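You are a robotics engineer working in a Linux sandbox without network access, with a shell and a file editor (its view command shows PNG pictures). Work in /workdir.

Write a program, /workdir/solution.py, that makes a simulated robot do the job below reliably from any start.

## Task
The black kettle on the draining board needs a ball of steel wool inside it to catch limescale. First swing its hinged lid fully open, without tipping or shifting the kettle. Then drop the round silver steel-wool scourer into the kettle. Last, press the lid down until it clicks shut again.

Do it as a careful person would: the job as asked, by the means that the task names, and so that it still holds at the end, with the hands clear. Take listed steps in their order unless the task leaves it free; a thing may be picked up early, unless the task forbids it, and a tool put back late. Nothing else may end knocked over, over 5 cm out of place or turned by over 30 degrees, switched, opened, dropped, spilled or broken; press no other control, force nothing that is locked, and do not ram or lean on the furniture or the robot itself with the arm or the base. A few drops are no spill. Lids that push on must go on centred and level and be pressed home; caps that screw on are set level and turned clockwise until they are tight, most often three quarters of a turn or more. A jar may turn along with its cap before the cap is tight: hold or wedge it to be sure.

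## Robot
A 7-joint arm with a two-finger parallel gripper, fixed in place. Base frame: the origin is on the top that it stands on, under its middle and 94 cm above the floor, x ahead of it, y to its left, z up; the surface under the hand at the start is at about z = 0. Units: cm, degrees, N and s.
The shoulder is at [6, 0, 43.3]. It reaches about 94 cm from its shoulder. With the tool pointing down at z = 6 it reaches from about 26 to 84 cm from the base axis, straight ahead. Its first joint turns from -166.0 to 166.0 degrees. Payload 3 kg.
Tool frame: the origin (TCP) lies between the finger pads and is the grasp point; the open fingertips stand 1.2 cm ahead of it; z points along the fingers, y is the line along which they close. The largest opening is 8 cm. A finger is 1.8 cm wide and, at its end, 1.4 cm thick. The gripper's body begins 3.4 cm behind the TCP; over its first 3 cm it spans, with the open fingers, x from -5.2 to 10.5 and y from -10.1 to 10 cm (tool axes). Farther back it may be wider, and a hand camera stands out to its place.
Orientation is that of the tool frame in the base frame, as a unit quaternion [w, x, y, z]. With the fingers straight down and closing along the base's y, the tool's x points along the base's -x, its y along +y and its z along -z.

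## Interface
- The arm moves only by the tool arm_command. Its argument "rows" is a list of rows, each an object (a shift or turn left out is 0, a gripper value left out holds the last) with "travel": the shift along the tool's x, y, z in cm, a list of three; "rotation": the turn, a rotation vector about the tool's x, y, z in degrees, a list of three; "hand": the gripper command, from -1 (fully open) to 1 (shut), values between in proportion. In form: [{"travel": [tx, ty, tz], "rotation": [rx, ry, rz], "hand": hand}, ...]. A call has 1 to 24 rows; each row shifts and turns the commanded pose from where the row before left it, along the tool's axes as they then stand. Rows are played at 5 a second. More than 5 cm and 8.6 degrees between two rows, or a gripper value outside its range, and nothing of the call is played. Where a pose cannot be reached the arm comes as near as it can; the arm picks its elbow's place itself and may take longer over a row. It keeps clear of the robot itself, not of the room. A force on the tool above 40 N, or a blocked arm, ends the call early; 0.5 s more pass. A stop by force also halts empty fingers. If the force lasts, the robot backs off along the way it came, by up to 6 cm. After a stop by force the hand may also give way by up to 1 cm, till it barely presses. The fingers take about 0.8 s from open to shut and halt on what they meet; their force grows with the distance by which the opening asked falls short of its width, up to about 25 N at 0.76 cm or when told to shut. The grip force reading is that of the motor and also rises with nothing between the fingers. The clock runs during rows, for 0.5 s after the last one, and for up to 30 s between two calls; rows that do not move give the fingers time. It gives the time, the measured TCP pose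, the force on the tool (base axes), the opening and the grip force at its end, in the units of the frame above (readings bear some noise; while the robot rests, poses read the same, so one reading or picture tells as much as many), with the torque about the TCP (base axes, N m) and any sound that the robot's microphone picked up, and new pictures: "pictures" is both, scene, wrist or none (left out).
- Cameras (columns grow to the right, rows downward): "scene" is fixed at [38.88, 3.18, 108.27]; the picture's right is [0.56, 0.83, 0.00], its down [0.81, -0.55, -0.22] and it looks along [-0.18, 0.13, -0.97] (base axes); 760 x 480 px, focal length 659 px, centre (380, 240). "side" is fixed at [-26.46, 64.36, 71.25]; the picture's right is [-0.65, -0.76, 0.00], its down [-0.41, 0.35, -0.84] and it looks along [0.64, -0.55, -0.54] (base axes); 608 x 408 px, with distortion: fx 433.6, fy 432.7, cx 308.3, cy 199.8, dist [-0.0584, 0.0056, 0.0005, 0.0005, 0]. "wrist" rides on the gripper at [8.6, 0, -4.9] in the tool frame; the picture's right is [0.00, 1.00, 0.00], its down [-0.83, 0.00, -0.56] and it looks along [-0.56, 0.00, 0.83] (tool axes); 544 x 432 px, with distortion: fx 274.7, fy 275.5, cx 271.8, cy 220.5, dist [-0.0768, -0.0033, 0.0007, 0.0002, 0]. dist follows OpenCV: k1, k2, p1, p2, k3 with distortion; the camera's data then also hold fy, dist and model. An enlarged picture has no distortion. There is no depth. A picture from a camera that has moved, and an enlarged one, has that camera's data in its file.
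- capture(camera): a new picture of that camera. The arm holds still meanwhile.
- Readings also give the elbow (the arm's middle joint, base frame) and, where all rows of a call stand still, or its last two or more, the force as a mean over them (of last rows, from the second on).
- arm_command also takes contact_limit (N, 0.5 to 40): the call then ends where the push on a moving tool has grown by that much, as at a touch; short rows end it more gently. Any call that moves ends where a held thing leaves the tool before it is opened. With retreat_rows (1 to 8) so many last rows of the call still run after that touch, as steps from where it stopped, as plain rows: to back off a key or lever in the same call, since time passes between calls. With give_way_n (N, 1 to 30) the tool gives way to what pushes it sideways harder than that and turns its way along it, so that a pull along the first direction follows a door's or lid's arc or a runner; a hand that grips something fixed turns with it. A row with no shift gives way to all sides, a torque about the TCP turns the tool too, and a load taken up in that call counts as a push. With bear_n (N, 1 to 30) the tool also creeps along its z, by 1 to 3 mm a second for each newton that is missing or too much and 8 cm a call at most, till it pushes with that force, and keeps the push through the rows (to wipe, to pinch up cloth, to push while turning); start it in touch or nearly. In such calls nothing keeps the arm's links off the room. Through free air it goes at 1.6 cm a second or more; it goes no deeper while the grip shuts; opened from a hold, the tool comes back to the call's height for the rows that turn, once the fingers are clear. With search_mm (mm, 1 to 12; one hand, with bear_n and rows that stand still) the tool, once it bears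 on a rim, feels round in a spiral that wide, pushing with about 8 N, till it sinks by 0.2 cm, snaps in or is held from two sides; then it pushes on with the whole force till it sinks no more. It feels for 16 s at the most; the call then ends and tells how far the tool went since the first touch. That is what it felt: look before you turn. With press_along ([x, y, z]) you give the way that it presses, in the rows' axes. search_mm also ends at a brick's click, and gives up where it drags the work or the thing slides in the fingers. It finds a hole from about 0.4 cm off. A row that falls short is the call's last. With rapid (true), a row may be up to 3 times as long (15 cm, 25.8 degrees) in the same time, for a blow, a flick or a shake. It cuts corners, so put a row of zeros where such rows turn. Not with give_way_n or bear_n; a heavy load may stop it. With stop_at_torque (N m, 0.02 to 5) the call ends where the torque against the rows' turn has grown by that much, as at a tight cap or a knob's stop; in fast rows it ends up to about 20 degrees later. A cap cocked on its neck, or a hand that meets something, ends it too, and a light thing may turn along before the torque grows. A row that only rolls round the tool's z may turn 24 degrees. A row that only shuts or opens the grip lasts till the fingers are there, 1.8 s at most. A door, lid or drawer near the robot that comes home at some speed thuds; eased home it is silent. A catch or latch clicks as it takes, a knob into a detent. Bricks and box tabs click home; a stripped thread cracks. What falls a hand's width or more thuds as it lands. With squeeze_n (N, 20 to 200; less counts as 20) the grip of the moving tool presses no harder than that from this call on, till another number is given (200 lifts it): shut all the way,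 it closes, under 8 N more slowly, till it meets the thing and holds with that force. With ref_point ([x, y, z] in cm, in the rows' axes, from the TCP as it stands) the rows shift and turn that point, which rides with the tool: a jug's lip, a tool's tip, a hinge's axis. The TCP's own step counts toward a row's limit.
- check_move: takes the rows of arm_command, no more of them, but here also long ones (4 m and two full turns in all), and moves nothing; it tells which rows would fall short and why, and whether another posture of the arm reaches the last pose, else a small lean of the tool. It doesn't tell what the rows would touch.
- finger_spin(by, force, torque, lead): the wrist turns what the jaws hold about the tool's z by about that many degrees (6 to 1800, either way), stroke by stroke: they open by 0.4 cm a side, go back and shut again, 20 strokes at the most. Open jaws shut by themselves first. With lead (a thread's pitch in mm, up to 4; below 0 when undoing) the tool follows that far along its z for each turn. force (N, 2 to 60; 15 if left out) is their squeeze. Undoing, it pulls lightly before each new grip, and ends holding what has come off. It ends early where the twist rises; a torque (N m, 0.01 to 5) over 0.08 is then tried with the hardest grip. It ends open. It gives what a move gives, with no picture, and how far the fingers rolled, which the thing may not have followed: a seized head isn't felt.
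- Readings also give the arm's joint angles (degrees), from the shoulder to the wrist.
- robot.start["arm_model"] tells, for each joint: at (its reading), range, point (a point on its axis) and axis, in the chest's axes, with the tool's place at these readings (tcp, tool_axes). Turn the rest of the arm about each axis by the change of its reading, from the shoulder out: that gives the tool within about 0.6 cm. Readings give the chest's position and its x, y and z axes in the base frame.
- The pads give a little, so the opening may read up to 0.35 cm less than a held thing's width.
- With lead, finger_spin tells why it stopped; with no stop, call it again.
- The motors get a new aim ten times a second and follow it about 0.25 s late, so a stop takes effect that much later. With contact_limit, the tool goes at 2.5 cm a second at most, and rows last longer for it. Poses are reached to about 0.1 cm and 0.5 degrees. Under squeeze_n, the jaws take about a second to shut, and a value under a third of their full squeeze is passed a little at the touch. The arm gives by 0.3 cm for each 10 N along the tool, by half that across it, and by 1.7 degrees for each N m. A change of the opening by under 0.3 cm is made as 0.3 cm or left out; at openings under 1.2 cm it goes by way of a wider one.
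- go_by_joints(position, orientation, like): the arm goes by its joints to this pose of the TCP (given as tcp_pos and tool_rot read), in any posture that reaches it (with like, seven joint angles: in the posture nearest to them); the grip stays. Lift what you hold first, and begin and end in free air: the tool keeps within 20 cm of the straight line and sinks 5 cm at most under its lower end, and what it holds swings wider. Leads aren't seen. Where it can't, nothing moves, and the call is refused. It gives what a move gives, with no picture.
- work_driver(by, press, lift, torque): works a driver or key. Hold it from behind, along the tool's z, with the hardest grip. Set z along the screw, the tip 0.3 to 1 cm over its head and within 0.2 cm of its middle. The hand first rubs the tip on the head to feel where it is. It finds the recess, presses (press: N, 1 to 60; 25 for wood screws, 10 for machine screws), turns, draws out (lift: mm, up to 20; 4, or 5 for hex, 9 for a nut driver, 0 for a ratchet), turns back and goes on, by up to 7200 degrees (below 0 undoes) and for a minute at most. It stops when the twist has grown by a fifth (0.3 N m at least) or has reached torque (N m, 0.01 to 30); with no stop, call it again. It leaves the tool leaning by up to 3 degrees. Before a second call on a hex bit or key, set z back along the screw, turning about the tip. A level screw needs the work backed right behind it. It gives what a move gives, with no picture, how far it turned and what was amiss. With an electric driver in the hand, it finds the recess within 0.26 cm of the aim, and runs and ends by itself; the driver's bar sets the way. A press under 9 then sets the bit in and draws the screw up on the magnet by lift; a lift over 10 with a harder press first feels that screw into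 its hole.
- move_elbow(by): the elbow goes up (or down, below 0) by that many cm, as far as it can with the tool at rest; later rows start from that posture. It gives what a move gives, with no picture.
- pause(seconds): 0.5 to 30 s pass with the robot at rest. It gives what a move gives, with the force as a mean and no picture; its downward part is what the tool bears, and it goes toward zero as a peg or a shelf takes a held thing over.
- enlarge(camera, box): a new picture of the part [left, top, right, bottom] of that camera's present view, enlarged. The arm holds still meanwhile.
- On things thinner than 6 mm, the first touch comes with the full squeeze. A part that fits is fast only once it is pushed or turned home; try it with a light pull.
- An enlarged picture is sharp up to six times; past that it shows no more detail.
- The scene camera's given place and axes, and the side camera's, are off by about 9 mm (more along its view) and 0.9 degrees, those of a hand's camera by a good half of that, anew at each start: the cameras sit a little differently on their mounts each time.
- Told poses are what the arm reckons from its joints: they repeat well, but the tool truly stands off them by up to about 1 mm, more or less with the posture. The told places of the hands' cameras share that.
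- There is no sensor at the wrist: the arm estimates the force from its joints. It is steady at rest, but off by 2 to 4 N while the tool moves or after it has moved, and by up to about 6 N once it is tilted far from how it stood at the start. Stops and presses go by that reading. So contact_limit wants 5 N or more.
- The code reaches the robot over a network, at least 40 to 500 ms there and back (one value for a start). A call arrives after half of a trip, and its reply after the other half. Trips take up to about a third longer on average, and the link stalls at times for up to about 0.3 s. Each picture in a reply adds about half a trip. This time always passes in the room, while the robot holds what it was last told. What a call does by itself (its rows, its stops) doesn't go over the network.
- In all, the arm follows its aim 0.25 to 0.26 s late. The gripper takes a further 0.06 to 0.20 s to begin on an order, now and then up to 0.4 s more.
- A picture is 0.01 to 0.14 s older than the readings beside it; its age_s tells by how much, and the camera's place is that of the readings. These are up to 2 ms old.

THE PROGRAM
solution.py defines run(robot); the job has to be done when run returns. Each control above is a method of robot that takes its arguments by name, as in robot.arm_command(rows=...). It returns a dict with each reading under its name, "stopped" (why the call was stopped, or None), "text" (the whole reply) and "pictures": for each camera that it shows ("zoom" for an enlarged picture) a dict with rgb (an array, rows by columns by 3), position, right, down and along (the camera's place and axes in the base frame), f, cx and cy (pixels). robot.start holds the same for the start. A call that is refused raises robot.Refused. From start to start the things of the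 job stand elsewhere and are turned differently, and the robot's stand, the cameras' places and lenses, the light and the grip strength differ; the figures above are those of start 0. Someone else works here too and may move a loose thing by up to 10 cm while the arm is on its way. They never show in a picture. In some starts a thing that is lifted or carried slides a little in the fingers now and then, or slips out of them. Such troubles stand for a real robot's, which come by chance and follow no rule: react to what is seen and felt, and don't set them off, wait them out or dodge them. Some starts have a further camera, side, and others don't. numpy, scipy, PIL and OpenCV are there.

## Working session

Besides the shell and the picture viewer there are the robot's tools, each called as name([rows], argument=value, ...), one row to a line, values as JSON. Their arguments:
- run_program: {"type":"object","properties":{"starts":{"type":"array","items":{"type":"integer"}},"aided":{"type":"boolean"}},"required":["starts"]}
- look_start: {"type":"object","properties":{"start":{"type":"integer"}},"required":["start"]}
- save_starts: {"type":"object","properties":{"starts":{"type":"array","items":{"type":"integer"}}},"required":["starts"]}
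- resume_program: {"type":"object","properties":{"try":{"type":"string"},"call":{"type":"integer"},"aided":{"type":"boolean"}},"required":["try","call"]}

Start 0 reads:
clock: 0.0
tcp_pos: [43.94, 30.81, 51.38]
tool_rot: [0.0, 0.0, 1.0, 0.0]
contact_force: [0.0, 0.0, 0.0]
wrist_torque: [0.0, 0.0, 0.0]
gripper_width: 8.0
grip_force: 0.2
joint angles: [36.5, -12.9, 2.3, 120.7, 0.5, 72.2, 38.6]
elbow: [6.58, 0.8, 75.89]
chest position: [-0.01, -0.01, 43.29]
chest axes: [[1.0, 0.0002, 0.0], [-0.0002, 1.0, 0.0], [0.0, 0.0, 1.0]]
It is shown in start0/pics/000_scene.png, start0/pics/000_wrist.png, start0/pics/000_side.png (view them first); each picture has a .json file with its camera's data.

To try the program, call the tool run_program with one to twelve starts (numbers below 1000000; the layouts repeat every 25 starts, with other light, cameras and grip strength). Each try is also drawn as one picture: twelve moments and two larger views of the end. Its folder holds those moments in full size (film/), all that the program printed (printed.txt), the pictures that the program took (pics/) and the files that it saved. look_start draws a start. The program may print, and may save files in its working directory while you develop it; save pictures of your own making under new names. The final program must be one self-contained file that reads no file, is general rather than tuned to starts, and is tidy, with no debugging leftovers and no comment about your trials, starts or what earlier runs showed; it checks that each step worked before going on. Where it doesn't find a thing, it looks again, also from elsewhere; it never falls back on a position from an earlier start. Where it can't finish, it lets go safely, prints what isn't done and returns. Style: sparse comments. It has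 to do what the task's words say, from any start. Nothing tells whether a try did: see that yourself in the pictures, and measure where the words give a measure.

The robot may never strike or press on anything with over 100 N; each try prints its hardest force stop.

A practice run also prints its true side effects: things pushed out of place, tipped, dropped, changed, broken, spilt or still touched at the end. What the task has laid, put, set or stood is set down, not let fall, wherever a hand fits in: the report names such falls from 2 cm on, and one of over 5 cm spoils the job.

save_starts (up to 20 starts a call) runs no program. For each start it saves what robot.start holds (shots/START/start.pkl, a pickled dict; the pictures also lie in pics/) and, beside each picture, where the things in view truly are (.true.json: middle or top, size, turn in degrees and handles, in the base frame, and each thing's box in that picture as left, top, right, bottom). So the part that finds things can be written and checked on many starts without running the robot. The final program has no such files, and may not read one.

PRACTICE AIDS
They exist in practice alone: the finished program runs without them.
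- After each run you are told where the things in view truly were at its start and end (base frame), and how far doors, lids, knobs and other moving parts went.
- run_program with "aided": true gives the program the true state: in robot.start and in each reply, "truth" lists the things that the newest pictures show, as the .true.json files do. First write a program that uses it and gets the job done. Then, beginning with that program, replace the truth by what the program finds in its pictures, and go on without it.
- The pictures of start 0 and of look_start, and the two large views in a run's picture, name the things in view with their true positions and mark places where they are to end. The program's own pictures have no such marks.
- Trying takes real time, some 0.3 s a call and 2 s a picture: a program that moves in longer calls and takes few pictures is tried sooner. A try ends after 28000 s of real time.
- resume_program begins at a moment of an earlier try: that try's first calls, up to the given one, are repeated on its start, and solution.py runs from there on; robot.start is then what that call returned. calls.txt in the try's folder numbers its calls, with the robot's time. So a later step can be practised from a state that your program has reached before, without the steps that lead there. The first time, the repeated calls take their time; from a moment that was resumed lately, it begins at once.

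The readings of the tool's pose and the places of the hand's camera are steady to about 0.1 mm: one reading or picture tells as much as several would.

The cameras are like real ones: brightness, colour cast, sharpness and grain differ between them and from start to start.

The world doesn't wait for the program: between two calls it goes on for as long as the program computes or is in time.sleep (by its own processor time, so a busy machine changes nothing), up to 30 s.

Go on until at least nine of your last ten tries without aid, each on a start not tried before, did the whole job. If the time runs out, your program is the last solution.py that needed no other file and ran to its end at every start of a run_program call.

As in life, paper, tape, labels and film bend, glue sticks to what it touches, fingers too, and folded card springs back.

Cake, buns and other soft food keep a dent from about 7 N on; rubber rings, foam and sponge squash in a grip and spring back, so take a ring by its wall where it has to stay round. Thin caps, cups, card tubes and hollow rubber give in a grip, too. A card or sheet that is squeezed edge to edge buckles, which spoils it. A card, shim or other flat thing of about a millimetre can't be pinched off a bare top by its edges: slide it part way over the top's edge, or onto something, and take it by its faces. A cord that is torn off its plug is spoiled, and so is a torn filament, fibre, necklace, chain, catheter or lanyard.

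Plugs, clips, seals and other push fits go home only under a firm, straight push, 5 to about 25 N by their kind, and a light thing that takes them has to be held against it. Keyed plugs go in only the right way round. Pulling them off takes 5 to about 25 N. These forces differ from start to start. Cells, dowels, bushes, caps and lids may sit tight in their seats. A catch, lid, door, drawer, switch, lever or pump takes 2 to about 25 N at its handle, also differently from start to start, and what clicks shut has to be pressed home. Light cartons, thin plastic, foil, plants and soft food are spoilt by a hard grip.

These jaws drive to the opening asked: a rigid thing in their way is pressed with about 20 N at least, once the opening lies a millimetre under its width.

```bash
cd /workdir; ls -laR . | head -50; cat start0/pics/*.json; nproc; free -g; python3 -c "import cv2, scipy, numpy, sys; print(cv2.__version__, scipy.__version__, numpy.__version__, sys.version)"
```

```text
.:
total 16
drwxr-xr-x  4 agent agent 4096 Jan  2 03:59 .
drwxr-xr-x 22 root  root  4096 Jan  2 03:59 ..
drwxr-xr-x  2 agent agent 4096 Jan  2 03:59 pics
drwxr-xr-x  3 agent agent 4096 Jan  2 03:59 start0

./pics:
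total 8
drwxr-xr-x 2 agent agent 4096 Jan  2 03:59 .
drwxr-xr-x 4 agent agent 4096 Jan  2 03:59 ..

./start0:
total 12
drwxr-xr-x 3 agent agent 4096 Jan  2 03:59 .
drwxr-xr-x 4 agent agent 4096 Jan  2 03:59 ..
drwxr-xr-x 2 agent agent 4096 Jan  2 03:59 pics

./start0/pics:
total 1300
drwxr-xr-x 2 agent agent   4096 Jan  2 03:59 .
drwxr-xr-x 3 agent agent   4096 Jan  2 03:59 ..
-rw-r--r-- 1 agent agent    194 Jan  1  1970 000_scene.json
-rw-r--r-- 1 agent agent 584924 Jan  1  1970 000_scene.png
-rw-r--r-- 1 agent agent    275 Jan  1  1970 000_side.json
-rw-r--r-- 1 agent agent 342785 Jan  1  1970 000_side.png
-rw-r--r-- 1 agent agent    271 Jan  1  1970 000_wrist.json
-rw-r--r-- 1 agent agent 380735 Jan  1  1970 000_wrist.png
{"position": [38.88, 3.18, 108.27], "right": [0.5639, 0.8259, 0.0], "down": [0.8051, -0.5496, -0.2231], "along": [-0.1842, 0.1258, -0.9748], "f": 659.4, "cx": 380.0, "cy": 240.0, "age_s": 0.082}{"position": [-26.46, 64.36, 71.25], "right": [-0.6533, -0.7571, 0.0], "down": [-0.4081, 0.3522, -0.8423], "along": [0.6376, -0.5503, -0.5391], "f": 433.6, "cx": 308.3, "cy": 199.8, "fy": 432.7, "dist": [-0.0584, 0.0056, 0.0005, 0.0005, 0], "model": "radial", "age_s": 0.084}{"position": [35.28, 30.76, 56.31], "right": [-0.0002, 1.0, -0.0002], "down": [0.8272, 0.0003, 0.562], "along": [0.562, -0.0001, -0.8272], "f": 274.7, "cx": 271.8, "cy": 220.5, "fy": 275.5, "dist": [-0.0768, -0.0033, 0.0007, 0.0002, 0], "model": "radial", "age_s": 0.043}2
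               total        used        free      shared  buff/cache   available
Mem:               3           0           3           0           0           3
Swap:              0           0           0
4.12.0 1.16.1 2.3.5 3.13.15 (main, Aug  5 2026, 12:25:43) [GCC 15.3.0]
```

View /workdir/start0/pics/000_scene.png

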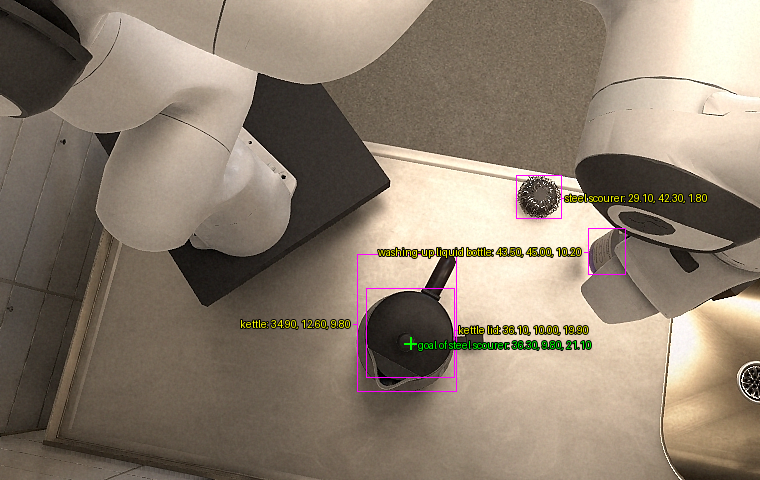

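View /workdir/start0/pics/000_wrist.png

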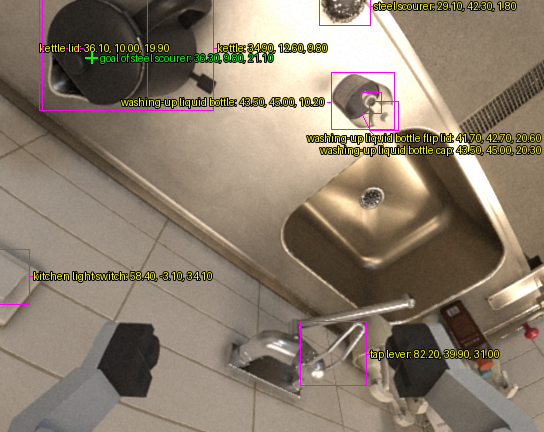

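View /workdir/start0/pics/000_side.png

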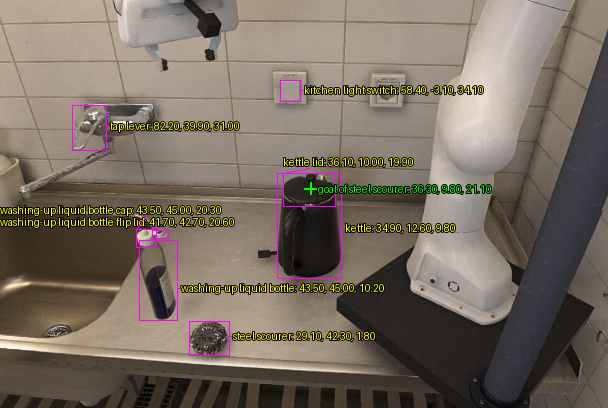

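save_starts(starts=[0,1,2,3,4,5,6,7,8,9,10,11,12])

```text
shots/0: start.pkl, pics/000_scene.true.json, pics/000_wrist.true.json, pics/000_side.true.json
shots/1: start.pkl, pics/000_scene.true.json, pics/000_wrist.true.json, pics/000_side.true.json
shots/2: start.pkl, pics/000_scene.true.json, pics/000_wrist.true.json, pics/000_side.true.json
shots/3: start.pkl, pics/000_scene.true.json, pics/000_wrist.true.json, pics/000_side.true.json
shots/4: start.pkl, pics/000_scene.true.json, pics/000_wrist.true.json, pics/000_side.true.json
shots/5: start.pkl, pics/000_scene.true.json, pics/000_wrist.true.json, pics/000_side.true.json
shots/6: start.pkl, pics/000_scene.true.json, pics/000_wrist.true.json, pics/000_side.true.json
shots/7: start.pkl, pics/000_scene.true.json, pics/000_wrist.true.json, pics/000_side.true.json
shots/8: start.pkl, pics/000_scene.true.json, pics/000_wrist.true.json, pics/000_side.true.json
shots/9: start.pkl, pics/000_scene.true.json, pics/000_wrist.true.json, pics/000_side.true.json
shots/10: start.pkl, pics/000_scene.true.json, pics/000_wrist.true.json, pics/000_side.true.json
shots/11: start.pkl, pics/000_scene.true.json, pics/000_wrist.true.json, pics/000_side.true.json
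start 12: the simulator could not run this start; take another
```

```bash
cd /workdir; ls -R shots | head -30; cat shots/0/pics/000_scene.true.json; echo; python3 -c "
import pickle
d=pickle.load(open('shots/0/start.pkl','rb'))
for k,v in d.items():
    if k=='pictures':
        for c,p in v.items(): print(c,{a:(b if a!='rgb' else b.shape) for a,b in p.items()})
    else: print(k,v)
"
```

```text
shots:
0
1
10
11
2
3
4
5
6
7
8
9

shots/0:
pics
start.pkl

shots/0/pics:
000_scene.json
000_scene.png
000_scene.true.json
000_side.json
000_side.png
000_side.true.json
000_wrist.json
000_wrist.png
000_wrist.true.json

shots/1:
{"time_s": 0.0, "things": [{"name": "kettle lid", "centre": [36.1, 10.0, 19.9], "handles": [[36.9, 8.6, 22.2]], "moves": "turns", "axis": [-0.89, -0.46, 0.0], "pivot": [33.5, 15.2, 19.9], "now": -0.0, "shut_open": [0.0, 82.0], "box": [366, 288, 454, 377]}, {"name": "steel scourer", "centre": [29.1, 42.3, 1.8], "size": [7.4, 7.4, 3.5], "yaw": 0.0, "tilt": 0, "foot_top_z": [0.0, 3.5], "box": [516, 175, 561, 218]}, {"name": "kettle", "centre": [34.9, 12.6, 9.8], "size": [21.9, 15.6, 19.6], "yaw": 118.0, "tilt": 0, "foot_top_z": [0.0, 19.6], "handles": [[30.6, 20.9, 11.3]], "box": [357, 254, 456, 391]}, {"name": "washing-up liquid bottle flip lid", "centre": [41.7, 42.7, 20.6], "handles": [[41.0, 41.9, 20.2]], "moves": "turns", "axis": [0.78, -0.63, 0.0], "pivot": [42.6, 43.9, 20.9], "now": 176.0, "shut_open": [0.0, 185.0]}, {"name": "washing-up liquid bottle cap", "centre": [43.5, 45.0, 20.3], "size": [3.2, 3.2, 2.7], "yaw": -39.0, "tilt": 0, "foot_top_z": [19.0, 21.7]}, {"name": "kitchen light switch", "centre": [58.4, -3.1, 34.1], "handles": [[58.1, -2.7, 35.7]], "moves": "turns", "axis": [-0.71, -0.71, 0.0], "pivot": [58.6, -3.3, 34.1], "now": 5.0, "shut_open":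 [-5.0, 5.0]}, {"name": "tap lever", "centre": [82.2, 39.9, 31.0], "handles": [[76.5, 45.7, 27.8]], "moves": "turns", "axis": [0.71, 0.71, 0.0], "pivot": [84.0, 38.2, 31.0], "now": -0.0, "shut_open": [0.0, 26.0]}, {"name": "washing-up liquid bottle", "centre": [43.5, 45.0, 10.2], "size": [6.7, 4.4, 20.3], "yaw": -39.0, "tilt": 0, "foot_top_z": [0.0, 20.3], "box": [588, 228, 625, 274]}]}
stopped None
text clock: 0.0
tcp_pos: [43.94, 30.81, 51.38]
tool_rot: [0.0, 0.0, 1.0, 0.0]
contact_force: [0.0, 0.0, 0.0]
wrist_torque: [0.0, 0.0, 0.0]
gripper_width: 8.0
grip_force: 0.2
joint angles: [36.5, -12.9, 2.3, 120.7, 0.5, 72.2, 38.6]
elbow: [6.58, 0.8, 75.89]
chest position: [-0.01, -0.01, 43.29]
chest axes: [[1.0, 0.0002, 0.0], [-0.0002, 1.0, 0.0], [0.0, 0.0, 1.0]]
clock 0.0
tcp_pos [43.94, 30.81, 51.38]
tool_rot [0.0, 0.0, 1.0, 0.0]
contact_force [0.0, 0.0, 0.0]
wrist_torque [0.0, 0.0, 0.0]
gripper_width 8.0
grip_force 0.2
joint angles [36.5, -12.9, 2.3, 120.7, 0.5, 72.2, 38.6]
elbow [6.58, 0.8, 75.89]
chest position [-0.01, -0.01, 43.29]
chest axes [[1.0, 0.0002, 0.0], [-0.0002, 1.0, 0.0], [0.0, 0.0, 1.0]]
scene {'position': array([ 38.88,   3.18, 108.27]), 'right': array([0.5639, 0.8259, 0.    ]), 'down': array([ 0.8051, -0.5496, -0.2231]), 'along': array([-0.1842,  0.1258, -0.9748]), 'f': 659.4, 'cx': 380.0, 'cy': 240.0, 'age_s': 0.082, 'rgb': (480, 760, 3)}
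wrist {'position': array([35.28, 30.76, 56.31]), 'right': array([-2.e-04,  1.e+00, -2.e-04]), 'down': array([8.272e-01, 3.000e-04, 5.620e-01]), 'along': array([ 5.620e-01, -1.000e-04, -8.272e-01]), 'f': 274.7, 'cx': 271.8, 'cy': 220.5, 'fy': 275.5, 'dist': array([-0.0768, -0.0033,  0.0007,  0.0002,  0.    ]), 'model': 'radial', 'age_s': 0.043, 'rgb': (432, 544, 3)}
side {'position': array([-26.46,  64.36,  71.25]), 'right': array([-0.6533, -0.7571,  0.    ]), 'down': array([-0.4081,  0.3522, -0.8423]), 'along': array([ 0.6376, -0.5503, -0.5391]), 'f': 433.6, 'cx': 308.3, 'cy': 199.8, 'fy': 432.7, 'dist': array([-0.0584,  0.0056,  0.0005,  0.0005,  0.    ]), 'model': 'radial', 'age_s': 0.084, 'rgb': (408, 608, 3)}
arm_model {'at': [36.52, -12.95, 2.32, 120.73, 0.53, 72.2, 38.64], 'range': [[-164.0, 164.0], [-99.0, 99.0], [-164.0, 164.0], [6.0, 174.0], [-164.0, 164.0], [-33.0, 179.0], [-209.0, 119.0]], 'point': [[6.0, 0.0, 0.0], [6.0, 0.0, 0.0], [0.31, -4.21, 30.8], [6.57, 0.84, 32.65], [37.05, 25.29, 28.77], [37.05, 25.29, 28.77], [43.93, 30.78, 18.07]], 'axis': [[0.0, 0.0, 1.0], [-0.5951, 0.8036, 0.0], [-0.1801, -0.1334, 0.9746], [-0.6264, 0.7795, -0.0091], [0.744, 0.5943, -0.3055], [-0.6242, 0.7813, -0.0002], [0.0003, 0.0, -1.0]], 'slides': [False, False, False, False, False, False, False], 'tcp': [43.94, 30.78, 8.07], 'tool_axes': [[-1.0, 0.0004, -0.0003], [0.0003, 1.0, 0.0], [0.0003, 0.0, -1.0]]}
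```

save_starts(starts=[13,14,15,16,17,18,19,20,21,22,23,24])

```text
shots/13: start.pkl, pics/000_scene.true.json, pics/000_wrist.true.json, pics/000_side.true.json
shots/14: start.pkl, pics/000_scene.true.json, pics/000_wrist.true.json, pics/000_side.true.json
shots/15: start.pkl, pics/000_scene.true.json, pics/000_wrist.true.json, pics/000_side.true.json
shots/16: start.pkl, pics/000_scene.true.json, pics/000_wrist.true.json, pics/000_side.true.json
shots/17: start.pkl, pics/000_scene.true.json, pics/000_wrist.true.json, pics/000_side.true.json
shots/18: start.pkl, pics/000_scene.true.json, pics/000_wrist.true.json, pics/000_side.true.json
shots/19: start.pkl, pics/000_scene.true.json, pics/000_wrist.true.json, pics/000_side.true.json
shots/20: start.pkl, pics/000_scene.true.json, pics/000_wrist.true.json, pics/000_side.true.json
shots/21: start.pkl, pics/000_scene.true.json, pics/000_wrist.true.json, pics/000_side.true.json
shots/22: start.pkl, pics/000_scene.true.json, pics/000_wrist.true.json, pics/000_side.true.json
shots/23: start.pkl, pics/000_scene.true.json, pics/000_wrist.true.json, pics/000_side.true.json
shots/24: start.pkl, pics/000_scene.true.json, pics/000_wrist.true.json, pics/000_side.true.json
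```

```bash
cd /workdir; cat > tab.py <<'E'
import json,pickle,glob,os,numpy as np
for s in sorted(int(x) for x in os.listdir('shots')):
    d=pickle.load(open(f'shots/{s}/start.pkl','rb'))
    th={}
    for f in glob.glob(f'shots/{s}/pics/*.true.json'):
        for t in json.load(open(f))['things']: th[t['name']]=t
    k=th.get('kettle');l=th.get('kettle lid');c=th.get('steel scourer');b=th.get('washing-up liquid bottle')
    print(s,'tcp',d['tcp_pos'],d['tool_rot'],list(d['pictures']), 'scene',d['pictures']['scene']['position'])
    print('   kettle',k['centre'],k['size'],k['yaw'],k['handles'],'lid',l['centre'],l['handles'],l['pivot'],l['shut_open'])
    print('   sc',c and (c['centre'],c['size']),'bottle',b and b['centre'], 'sw',th.get('kitchen light switch',{}).get('centre'), [n for n in th if not any(w in n for w in ['kettle','steel sc','washing','light sw','tap lever'])])
E
python3 tab.py
python3 - <<'E'
from PIL import Image
import os
ss=sorted(int(x) for x in os.listdir('/workdir/shots'))
for n,part in enumerate([ss[:12],ss[12:]]):
    W=Image.new('RGB',(507*3,320*4))
    for i,s in enumerate(part):
        W.paste(Image.open(f'/workdir/shots/{s}/pics/000_scene.png').resize((507,320)),(507*(i%3),320*(i//3)))
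    W.save(f'/workdir/pics/scene_m{n}.png')
E
```

```text
0 tcp [43.94, 30.81, 51.38] [0.0, 0.0, 1.0, 0.0] ['scene', 'wrist', 'side'] scene [ 38.88   3.18 108.27]
   kettle [34.9, 12.6, 9.8] [21.9, 15.6, 19.6] 118.0 [[30.6, 20.9, 11.3]] lid [36.1, 10.0, 19.9] [[36.9, 8.6, 22.2]] [33.5, 15.2, 19.9] [0.0, 82.0]
   sc ([29.1, 42.3, 1.8], [7.4, 7.4, 3.5]) bottle [43.5, 45.0, 10.2] sw [58.4, -3.1, 34.1] []
1 tcp [-3.2, 48.43, 51.24] [0.0, 0.0, 1.0, 0.0] ['scene', 'wrist', 'side'] scene [ 11.86  36.62 107.73]
   kettle [22.6, 30.0, 9.8] [21.9, 15.6, 19.6] -140.0 [[15.4, 24.0, 11.3]] lid [24.8, 31.7, 19.9] [[26.0, 32.8, 22.2]] [20.3, 28.1, 19.9] [0.0, 82.0]
   sc ([-4.8, 45.4, 1.8], [7.4, 7.4, 3.5]) bottle None sw None []
2 tcp [32.63, 28.41, 41.38] [0.001, -0.004, 1.0, -0.002] ['scene', 'wrist', 'side'] scene [51.12 41.26 99.53]
   kettle [41.7, 17.6, 9.8] [21.9, 15.6, 19.6] -54.0 [[47.2, 10.1, 11.3]] lid [40.1, 19.9, 19.9] [[39.0, 21.2, 22.2]] [43.4, 15.2, 19.9] [0.0, 82.0]
   sc ([30.0, 36.8, 1.8], [7.4, 7.4, 3.5]) bottle [41.6, 46.9, 10.2] sw [58.4, -3.1, 34.1] []
3 tcp [41.97, 14.26, 44.87] [0.0, 0.0, 1.0, 0.0] ['scene', 'wrist', 'side'] scene [ 57.55  12.7  105.13]
   kettle [47.8, 3.2, 9.8] [21.9, 15.6, 19.6] -29.0 [[56.0, -1.2, 11.3]] lid [45.4, 4.6, 19.9] [[43.9, 5.4, 22.2]] [50.4, 1.8, 19.9] [0.0, 82.0]
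   sc ([26.7, 37.6, 1.8], [7.4, 7.4, 3.5]) bottle [49.7, 38.8, 10.2] sw [58.4, -3.1, 34.1] []
4 tcp [21.67, 47.55, 49.26] [0.0, 0.0, 1.0, 0.0] ['scene', 'wrist', 'side'] scene [ 24.11   8.62 107.8 ]
   kettle [44.1, 13.2, 9.8] [21.9, 15.6, 19.6] 138.0 [[37.1, 19.4, 11.3]] lid [46.2, 11.3, 19.9] [[47.4, 10.3, 22.2]] [41.9, 15.2, 19.9] [0.0, 82.0]
   sc ([16.0, 34.9, 1.8], [7.4, 7.4, 3.5]) bottle None sw None []
5 tcp [50.87, 3.04, 46.54] [0.0, -0.002, 1.0, -0.001] ['scene', 'wrist', 'side'] scene [ 33.98  -8.31 104.58]
   kettle [37.6, -3.4, 9.8] [21.9, 15.6, 19.6] -170.0 [[28.4, -5.0, 11.3]] lid [40.4, -2.9, 19.9] [[42.0, -2.6, 22.2]] [34.7, -3.9, 19.9] [0.0, 82.0]
   sc ([15.7, 28.3, 1.8], [7.4, 7.4, 3.5]) bottle None sw [58.4, -3.1, 34.1] []
6 tcp [39.78, 0.79, 49.67] [0.0, 0.0, 1.0, -0.001] ['scene', 'wrist', 'side'] scene [ 22.48 -18.32 101.51]
   kettle [41.0, -3.4, 9.8] [21.9, 15.6, 19.6] -34.0 [[48.8, -8.5, 11.3]] lid [38.7, -1.8, 19.9] [[37.3, -0.9, 22.2]] [43.5, -5.0, 19.9] [0.0, 82.0]
   sc ([22.3, 27.3, 1.8], [7.4, 7.4, 3.5]) bottle None sw [31.4, 30.1, 34.1] []
7 tcp [40.15, -8.55, 47.48] [0.0, 0.0, 1.0, 0.0] ['scene', 'wrist', 'side'] scene [ 35.22   8.48 102.67]
   kettle [57.7, 16.0, 9.8] [21.9, 15.6, 19.6] 149.0 [[49.7, 20.8, 11.3]] lid [60.1, 14.6, 19.9] [[61.5, 13.8, 22.2]] [55.1, 17.6, 19.9] [0.0, 82.0]
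   sc ([33.2, 27.2, 1.8], [7.4, 7.4, 3.5]) bottle None sw [58.4, -3.1, 34.1] []
8 tcp [15.19, 38.39, 51.17] [0.0, -0.001, 1.0, 0.0] ['scene', 'wrist', 'side'] scene [ 16.2   15.65 104.58]
   kettle [19.3, 27.2, 9.8] [21.9, 15.6, 19.6] -166.0 [[10.3, 25.0, 11.3]] lid [22.1, 27.9, 19.9] [[23.6, 28.3, 22.2]] [16.4, 26.5, 19.9] [0.0, 82.0]
   sc ([0.6, 41.1, 1.8], [7.4, 7.4, 3.5]) bottle None sw [43.5, 39.1, 34.1] []
9 tcp [-18.05, -51.38, 43.5] [0.0, 0.0, 1.0, 0.0] ['scene', 'wrist', 'side'] scene [27.16 -8.65 99.25]
   kettle [1.6, -33.7, 9.8] [21.9, 15.6, 19.6] -118.0 [[-2.8, -42.0, 11.3]] lid [3.0, -31.3, 19.9] [[3.7, -29.8, 22.2]] [0.2, -36.4, 19.9] [0.0, 82.0]
   sc ([27.8, -29.1, 1.8], [7.4, 7.4, 3.5]) bottle None sw None []
10 tcp [27.81, -18.88, 46.8] [0.0, 0.0, 1.0, 0.0] ['scene', 'wrist', 'side'] scene [ 15.62  -1.   108.7 ]
   kettle [11.6, -32.4, 9.8] [21.9, 15.6, 19.6] -177.0 [[2.2, -32.8, 11.3]] lid [14.4, -32.3, 19.9] [[16.0, -32.2, 22.2]] [8.6, -32.5, 19.9] [0.0, 82.0]
   sc ([38.3, 1.4, 1.8], [7.4, 7.4, 3.5]) bottle None sw [37.2, -24.3, 34.1] []
11 tcp [40.0, -9.13, 42.29] [0.0, -0.001, 1.0, 0.0] ['scene', 'wrist', 'side'] scene [ 36.46  23.09 109.71]
   kettle [41.4, 10.5, 9.8] [21.9, 15.6, 19.6] 64.0 [[45.6, 18.8, 11.3]] lid [40.1, 8.0, 19.9] [[39.5, 6.5, 22.2]] [42.7, 13.2, 19.9] [0.0, 82.0]
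   sc ([31.7, 41.7, 1.8], [7.4, 7.4, 3.5]) bottle None sw [58.4, -3.1, 34.1] []
13 tcp [33.29, 4.34, 42.72] [0.0, 0.001, 1.0, 0.0] ['scene', 'wrist', 'side'] scene [  4.13  30.85 103.1 ]
   kettle [32.8, 19.6, 9.8] [21.9, 15.6, 19.6] -136.0 [[26.1, 13.1, 11.3]] lid [34.9, 21.5, 19.9] [[36.0, 22.7, 22.2]] [30.7, 17.5, 19.9] [0.0, 82.0]
   sc ([2.6, 29.5, 1.8], [7.4, 7.4, 3.5]) bottle None sw [43.5, 39.1, 34.1] []
14 tcp [29.26, -16.42, 43.83] [-0.002, 0.001, 1.0, -0.001] ['scene', 'wrist', 'side'] scene [ 20.34  49.28 108.29]
   kettle [39.4, 1.7, 9.8] [21.9, 15.6, 19.6] 133.0 [[33.0, 8.6, 11.3]] lid [41.2, -0.4, 19.9] [[42.4, -1.6, 22.2]] [37.3, 3.9, 19.9] [0.0, 82.0]
   sc ([38.0, 49.8, 1.8], [7.4, 7.4, 3.5]) bottle None sw [58.4, -3.1, 34.1] []
15 tcp [28.76, -17.33, 46.04] [0.0, 0.0, 1.0, 0.0] ['scene', 'wrist', 'side'] scene [-19.4  -28.2  101.39]
   kettle [1.2, -34.1, 9.8] [21.9, 15.6, 19.6] -77.0 [[3.3, -43.2, 11.3]] lid [0.6, -31.4, 19.9] [[0.2, -29.8, 22.2]] [1.9, -37.0, 19.9] [0.0, 82.0]
   sc ([34.8, -14.6, 1.8], [7.4, 7.4, 3.5]) bottle [30.1, 7.0, 10.2] sw [37.2, -24.3, 34.1] []
16 tcp [39.08, 36.27, 42.97] [0.0, 0.0, 1.0, 0.0] ['scene', 'wrist', 'side'] scene [ 1.46 29.98 99.45]
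   kettle [25.8, 24.3, 9.8] [21.9, 15.6, 19.6] 3.0 [[35.2, 24.8, 11.3]] lid [23.0, 24.2, 19.9] [[21.4, 24.0, 22.2]] [28.8, 24.5, 19.9] [0.0, 82.0]
   sc ([22.4, 38.2, 1.8], [7.4, 7.4, 3.5]) bottle None sw [43.5, 39.1, 34.1] []
17 tcp [-3.01, 40.37, 43.37] [0.0, 0.0, 1.0, 0.0] ['scene', 'wrist', 'side'] scene [ 19.49  51.58 107.59]
   kettle [26.5, 33.9, 9.8] [21.9, 15.6, 19.6] 13.0 [[35.6, 36.1, 11.3]] lid [23.7, 33.3, 19.9] [[22.2, 32.9, 22.2]] [29.4, 34.6, 19.9] [0.0, 82.0]
   sc ([11.4, 61.8, 1.8], [7.4, 7.4, 3.5]) bottle [0.8, 67.6, 10.2] sw [38.5, 44.1, 34.1] []
18 tcp [40.32, 27.0, 42.02] [-0.001, 0.001, 1.0, 0.001] ['scene', 'wrist', 'side'] scene [ 43.01  33.47 109.65]
   kettle [56.9, 18.4, 9.8] [21.9, 15.6, 19.6] 166.0 [[47.8, 20.7, 11.3]] lid [59.6, 17.7, 19.9] [[61.2, 17.4, 22.2]] [54.0, 19.2, 19.9] [0.0, 82.0]
   sc ([37.8, 50.8, 1.8], [7.4, 7.4, 3.5]) bottle [61.7, 38.7, 10.2] sw [58.4, -3.1, 34.1] []
19 tcp [36.36, 19.09, 42.62] [0.0, 0.0, 1.0, 0.0] ['scene', 'wrist', 'side'] scene [-4.0000e-02  3.0900e+01  1.0207e+02]
   kettle [30.0, 15.2, 9.8] [21.9, 15.6, 19.6] -67.0 [[33.7, 6.6, 11.3]] lid [29.0, 17.8, 19.9] [[28.3, 19.3, 22.2]] [31.2, 12.4, 19.9] [0.0, 82.0]
   sc ([8.2, 34.9, 1.8], [7.4, 7.4, 3.5]) bottle None sw [43.5, 39.1, 34.1] []
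20 tcp [16.52, 46.01, 42.48] [0.0, 0.0, 1.0, 0.0] ['scene', 'wrist', 'side'] scene [ 26.9   13.1  100.48]
   kettle [12.4, 36.9, 9.8] [21.9, 15.6, 19.6] -90.0 [[12.4, 27.5, 11.3]] lid [12.5, 39.7, 19.9] [[12.4, 41.3, 22.2]] [12.4, 33.8, 19.9] [0.0, 82.0]
   sc ([27.5, 52.5, 1.8], [7.4, 7.4, 3.5]) bottle [21.6, 67.6, 10.2] sw [38.5, 44.1, 34.1] []
21 tcp [1.72, -33.55, 49.46] [0.0, 0.002, 1.0, 0.0] ['scene', 'wrist', 'side'] scene [ 29.85  14.44 106.89]
   kettle [4.8, -30.1, 9.8] [21.9, 15.6, 19.6] 171.0 [[-4.4, -28.6, 11.3]] lid [7.5, -30.6, 19.9] [[9.2, -30.8, 22.2]] [1.8, -29.6, 19.9] [0.0, 82.0]
   sc ([28.0, 9.0, 1.8], [7.4, 7.4, 3.5]) bottle None sw [29.1, -43.5, 34.1] []
22 tcp [5.18, -33.2, 42.16] [0.0, 0.0, 1.0, 0.0] ['scene', 'wrist', 'side'] scene [ 60.29  -1.08 108.49]
   kettle [7.7, -31.1, 9.8] [21.9, 15.6, 19.6] 90.0 [[7.8, -21.7, 11.3]] lid [7.6, -33.9, 19.9] [[7.7, -35.5, 22.2]] [7.7, -28.1, 19.9] [0.0, 82.0]
   sc ([53.6, 4.4, 1.8], [7.4, 7.4, 3.5]) bottle None sw [29.1, -43.5, 34.1] []
23 tcp [23.32, 39.89, 46.56] [-0.001, 0.003, 1.0, 0.0] ['scene', 'wrist', 'side'] scene [-29.9   54.09 135.57]
   kettle [20.4, 42.2, 9.8] [21.9, 15.6, 19.6] -30.0 [[28.5, 37.5, 11.3]] lid [18.0, 43.7, 19.9] [[16.6, 44.4, 22.2]] [23.0, 40.7, 19.9] [0.0, 82.0]
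   sc ([0.8, 62.2, 1.8], [7.4, 7.4, 3.5]) bottle None sw [38.5, 44.1, 34.1] []
24 tcp [10.56, -31.86, 45.24] [0.002, 0.001, 1.0, 0.001] ['scene', 'wrist', 'side'] scene [  0.43   3.7  115.36]
   kettle [-1.2, -28.8, 9.8] [21.9, 15.6, 19.6] -133.0 [[-7.6, -35.7, 11.3]] lid [0.7, -26.8, 19.9] [[1.8, -25.6, 22.2]] [-3.3, -31.0, 19.9] [0.0, 82.0]
   sc ([33.2, 20.5, 1.8], [7.4, 7.4, 3.5]) bottle None sw [37.2, -24.3, 34.1] []
```

View /workdir/pics/scene_m0.png

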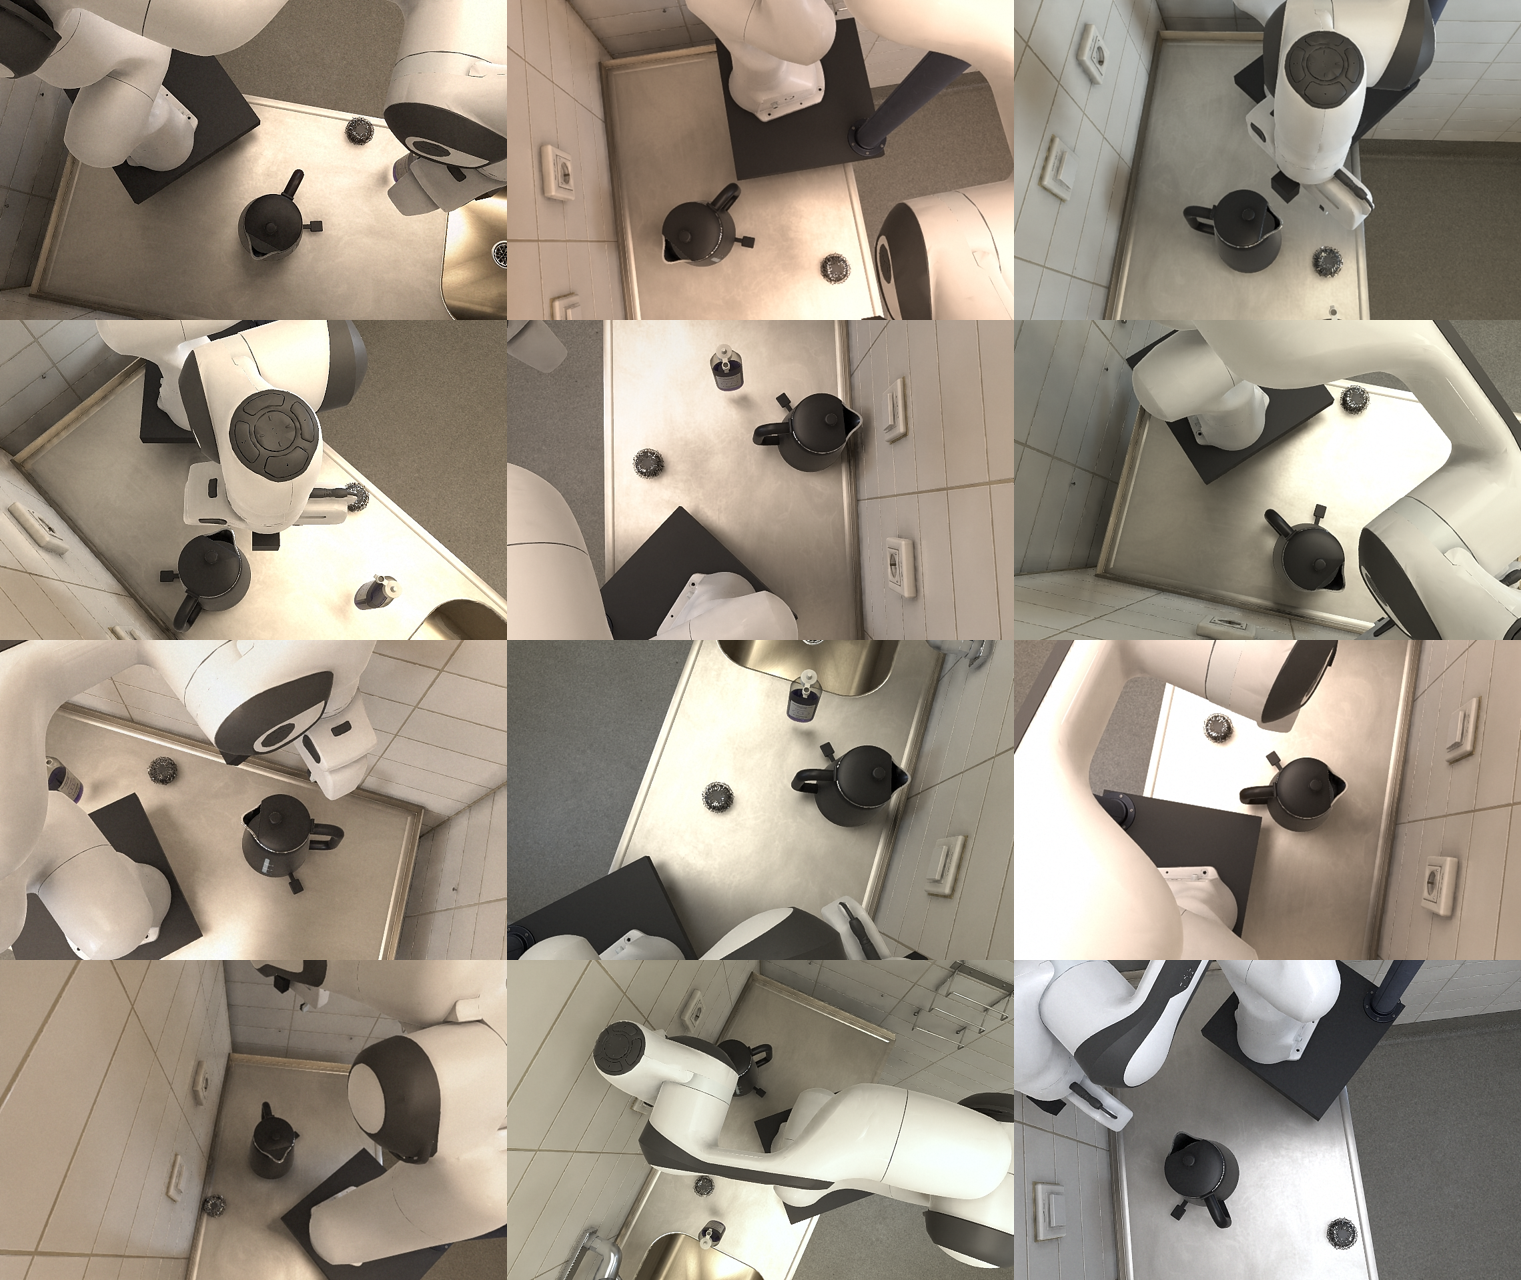

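View /workdir/pics/scene_m1.png

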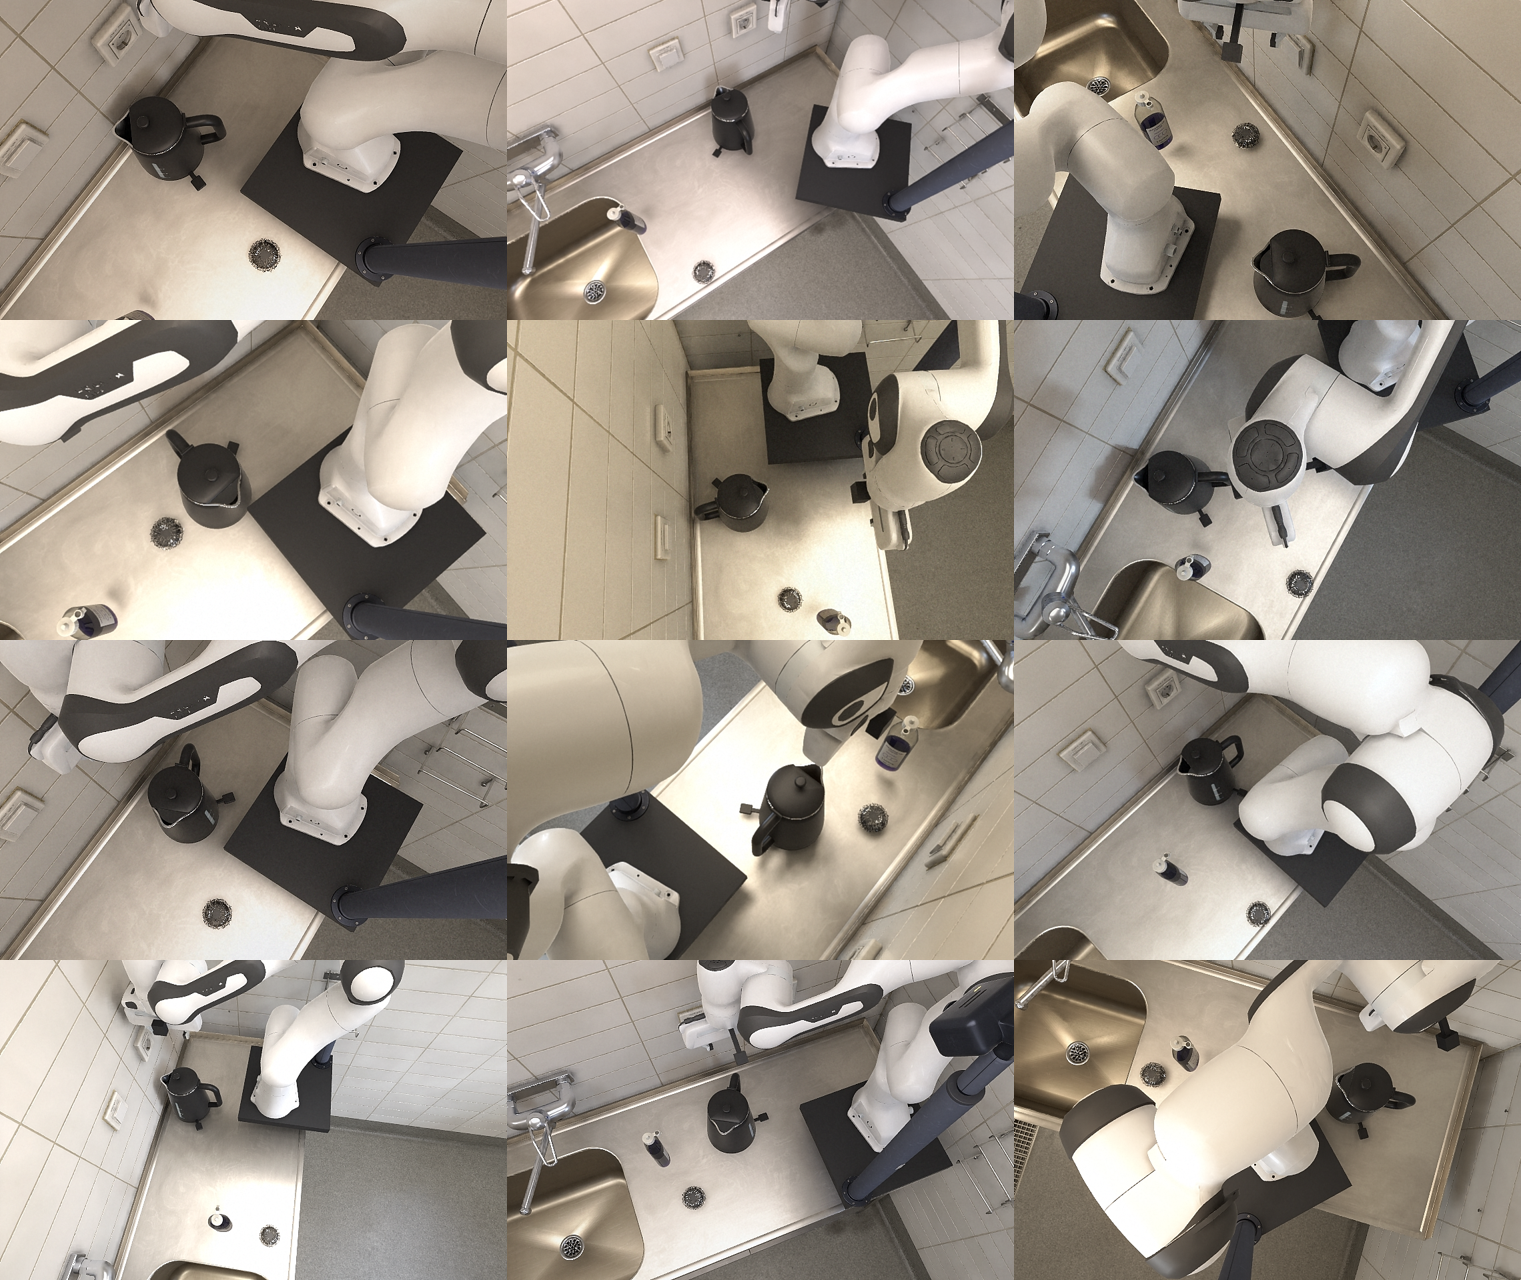

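```bash
cd /workdir; python3 - <<'E'
from PIL import Image
import os
ss=sorted(int(x) for x in os.listdir('/workdir/shots'))
W=Image.new('RGB',(380*4,255*6))
for i,s in enumerate(ss):
    W.paste(Image.open(f'/workdir/shots/{s}/pics/000_side.png').resize((380,255)),(380*(i%4),255*(i//4)))
W.save(f'/workdir/pics/side_m.png')
W=Image.new('RGB',(272*6,216*4))
for i,s in enumerate(ss):
    W.paste(Image.open(f'/workdir/shots/{s}/pics/000_wrist.png').resize((272,216)),(272*(i%6),216*(i//6)))
W.save(f'/workdir/pics/wrist_m.png')
import pickle
for s in ss:
    d=pickle.load(open(f'shots/{s}/start.pkl','rb'))
    p=d['pictures']
    print(s,d['joint angles'],'| scene',p['scene']['rgb'].shape,p['scene']['f'],p['scene']['along'],'side',p['side']['position'],p['side']['f'],'wrist',p['wrist']['f'],p['wrist']['rgb'].shape, (p['wrist']['position']-d['tcp_pos']).round(2), p['wrist']['along'], d['chest position'])
E
```

```text
0 [36.5, -12.9, 2.3, 120.7, 0.5, 72.2, 38.6] | scene (480, 760, 3) 659.4 [-0.1842  0.1258 -0.9748] side [-26.46  64.36  71.25] 433.6 wrist 274.7 (432, 544, 3) [-8.66 -0.05  4.93] [ 5.620e-01 -1.000e-04 -8.272e-01] [-0.01, -0.01, 43.29]
1 [53.6, -17.0, 42.4, 119.9, 11.8, 73.2, 91.3] | scene (480, 760, 3) 659.4 [-0.0329 -0.1923 -0.9808] side [-5.21 96.17 67.01] 406.0 wrist 274.7 (432, 544, 3) [-8.66 -0.03  4.92] [ 5.628e-01 -6.000e-04 -8.266e-01] [-0.01, -0.01, 43.31]
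2 [45.2, -26.8, 1.6, 148.4, 0.7, 58.4, 45.9] | scene (480, 760, 3) 607.1 [-0.288  -0.315  -0.9043] side [-29.33  46.29  69.  ] 522.9 wrist 274.7 (432, 544, 3) [-8.66 -0.07  4.94] [ 0.5632  0.0026 -0.8263] [0.0, 0.0, 43.31]
3 [19.3, -29.2, 2.1, 145.1, 1.1, 64.2, 20.6] | scene (480, 760, 3) 659.4 [-0.3197  0.0047 -0.9475] side [ 27.61 109.01  95.23] 524.1 wrist 274.7 (432, 544, 3) [-8.61 -0.01  4.94] [ 5.627e-01 -6.000e-04 -8.268e-01] [-0.0, -0.0, 43.31]
4 [68.3, -10.4, 3.2, 121.2, 0.6, 69.2, 71.3] | scene (480, 760, 3) 659.4 [ 0.0599  0.0547 -0.9967] side [71.41 68.65 70.71] 519.9 wrist 274.7 (432, 544, 3) [-8.67 -0.02  4.94] [ 5.620e-01 -2.000e-04 -8.272e-01] [-0.02, -0.01, 43.3]
5 [2.2, -18.4, 1.5, 133.2, 0.4, 65.2, 3.3] | scene (480, 760, 3) 659.4 [-0.1133  0.0737 -0.9908] side [ 2.08 68.19 76.6 ] 372.9 wrist 274.7 (432, 544, 3) [-8.65 -0.07  4.95] [ 5.624e-01 -2.000e-04 -8.269e-01] [0.02, 0.01, 43.3]
6 [12.7, -41.0, -9.2, 145.8, -6.3, 74.9, 7.4] | scene (480, 760, 3) 659.4 [ 0.1531  0.286  -0.9459] side [-17.74  44.21  81.85] 399.9 wrist 274.7 (432, 544, 3) [-8.63 -0.06  4.95] [ 0.5613 -0.0016 -0.8276] [-0.0, 0.02, 43.29]
7 [0.2, -38.1, -12.1, 146.9, -7.9, 70.7, -6.8] | scene (480, 760, 3) 659.4 [ 0.0719  0.1426 -0.9872] side [-10.35  57.02 116.81] 524.1 wrist 274.7 (432, 544, 3) [-8.63 -0.04  4.97] [ 0.5619  0.0016 -0.8272] [0.01, -0.01, 43.3]
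8 [74.7, -29.8, 1.6, 136.2, 0.8, 73.5, 75.8] | scene (480, 760, 3) 659.4 [-0.0162  0.0912 -0.9957] side [-28.23  79.62  66.81] 403.4 wrist 274.7 (432, 544, 3) [-8.66 -0.04  4.94] [ 0.5632  0.0009 -0.8263] [-0.01, -0.01, 43.29]
9 [-114.9, 3.2, -0.2, 114.0, 0.0, 62.8, -115.1] | scene (480, 760, 3) 446.5 [-0.2531 -0.3245 -0.9114] side [-44.26 -24.45  89.67] 524.1 wrist 274.7 (432, 544, 3) [-8.64  0.    4.93] [ 5.634e-01 -2.000e-04 -8.262e-01] [0.01, -0.01, 43.3]
10 [-36.2, -50.7, -3.9, 156.0, -3.1, 74.7, -37.8] | scene (480, 760, 3) 463.7 [-0.0406 -0.1149 -0.9925] side [60.99 36.9  75.62] 357.2 wrist 274.7 (432, 544, 3) [-8.66 -0.03  4.94] [ 5.637e-01 -2.000e-04 -8.260e-01] [-0.01, -0.0, 43.3]
11 [-3.7, -35.5, -10.6, 153.1, -7.0, 62.1, -9.2] | scene (480, 760, 3) 659.4 [-0.1411 -0.1073 -0.9842] side [61.4  75.16 76.54] 393.6 wrist 274.7 (432, 544, 3) [-8.62 -0.03  4.94] [ 5.633e-01  2.000e-04 -8.262e-01] [0.02, -0.0, 43.31]
13 [-0.4, -53.0, 8.6, 162.8, 7.3, 70.1, 2.3] | scene (480, 760, 3) 659.4 [ 0.1214 -0.171  -0.9778] side [-35.34 120.23 128.64] 524.1 wrist 274.7 (432, 544, 3) [-8.64 -0.02  4.96] [ 5.615e-01 -3.000e-04 -8.275e-01] [0.02, -0.0, 43.29]
14 [-0.3, -58.1, -29.6, 159.0, -25.7, 77.0, -10.6] | scene (480, 760, 3) 470.9 [ 0.0787 -0.3566 -0.9309] side [68.05 87.18 68.35] 372.1 wrist 274.7 (432, 544, 3) [-8.62  0.    4.95] [ 0.5609 -0.0036 -0.8279] [0.0, -0.01, 43.32]
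15 [-33.0, -51.1, -3.6, 157.2, -2.9, 73.8, -34.5] | scene (480, 760, 3) 659.4 [ 0.432   0.0743 -0.8988] side [30.19 26.33 91.88] 379.7 wrist 274.7 (432, 544, 3) [-8.64 -0.04  4.96] [ 0.5617  0.     -0.8273] [0.01, 0.01, 43.3]
16 [44.3, -9.4, 3.3, 129.6, 0.6, 59.9, 47.2] | scene (480, 760, 3) 659.4 [ 0.1902 -0.1552 -0.9694] side [ 4.04 82.44 70.61] 418.6 wrist 274.7 (432, 544, 3) [-8.65 -0.02  4.94] [ 5.620e-01  5.000e-04 -8.272e-01] [0.0, -0.0, 43.32]
17 [66.2, -28.2, 33.5, 142.1, 17.0, 63.1, 88.6] | scene (480, 760, 3) 513.3 [-0.0177 -0.2333 -0.9723] side [ 10.73 107.5   69.47] 385.3 wrist 274.7 (432, 544, 3) [-8.64 -0.04  4.94] [ 0.563   0.     -0.8264] [0.0, 0.02, 43.31]
18 [50.8, -18.8, -12.1, 140.1, -4.4, 58.4, 41.8] | scene (480, 760, 3) 611.7 [-0.0293 -0.1046 -0.9941] side [86.13 76.57 74.45] 451.7 wrist 274.7 (432, 544, 3) [-8.62 -0.04  4.93] [ 5.605e-01  7.000e-04 -8.282e-01] [0.0, -0.01, 43.29]
19 [31.2, -33.7, 0.9, 151.9, 0.6, 61.9, 31.7] | scene (480, 760, 3) 600.6 [ 0.1487 -0.2239 -0.9632] side [-81.76 106.26 104.19] 524.1 wrist 274.7 (432, 544, 3) [-8.66 -0.01  4.95] [ 5.606e-01  2.000e-04 -8.281e-01] [-0.01, 0.01, 43.29]
20 [74.2, -12.5, 2.8, 133.5, 0.7, 58.9, 76.6] | scene (480, 760, 3) 659.4 [-0.2101  0.2428 -0.9471] side [-16.14  86.47  73.21] 455.2 wrist 274.7 (432, 544, 3) [-8.63 -0.03  4.94] [ 0.5625  0.001  -0.8268] [-0.03, -0.0, 43.31]
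21 [-94.1, -40.4, -2.6, 146.2, -1.7, 74.2, -95.5] | scene (480, 760, 3) 519.6 [-0.2549 -0.2229 -0.9409] side [81.99 -7.16 71.85] 437.8 wrist 274.7 (432, 544, 3) [-8.63  0.01  4.93] [ 0.563  -0.0029 -0.8265] [0.0, -0.01, 43.31]
22 [-89.7, -39.1, -1.7, 156.3, -1.1, 62.9, -90.4] | scene (480, 760, 3) 430.4 [-0.4064 -0.0563 -0.912 ] side [115.87 -26.35 109.91] 523.0 wrist 274.7 (432, 544, 3) [-8.63 -0.01  4.92] [ 0.5645  0.     -0.8255] [0.02, 0.0, 43.29]
23 [64.5, -21.1, 1.8, 135.7, 0.8, 65.4, 66.2] | scene (480, 760, 3) 659.4 [ 0.3272 -0.1277 -0.9363] side [22.38 94.59 89.86] 419.6 wrist 274.7 (432, 544, 3) [-8.61  0.03  4.95] [ 0.5607 -0.0023 -0.8281] [0.01, 0.01, 43.31]
24 [-79.9, -42.7, -1.8, 153.9, -1.1, 68.9, -80.7] | scene (480, 760, 3) 604.1 [ 0.0614 -0.034  -0.9975] side [-57.35   6.77  84.54] 477.9 wrist 274.7 (432, 544, 3) [-8.64 -0.04  4.9 ] [ 5.649e-01 -3.000e-04 -8.252e-01] [-0.0, 0.02, 43.29]
```

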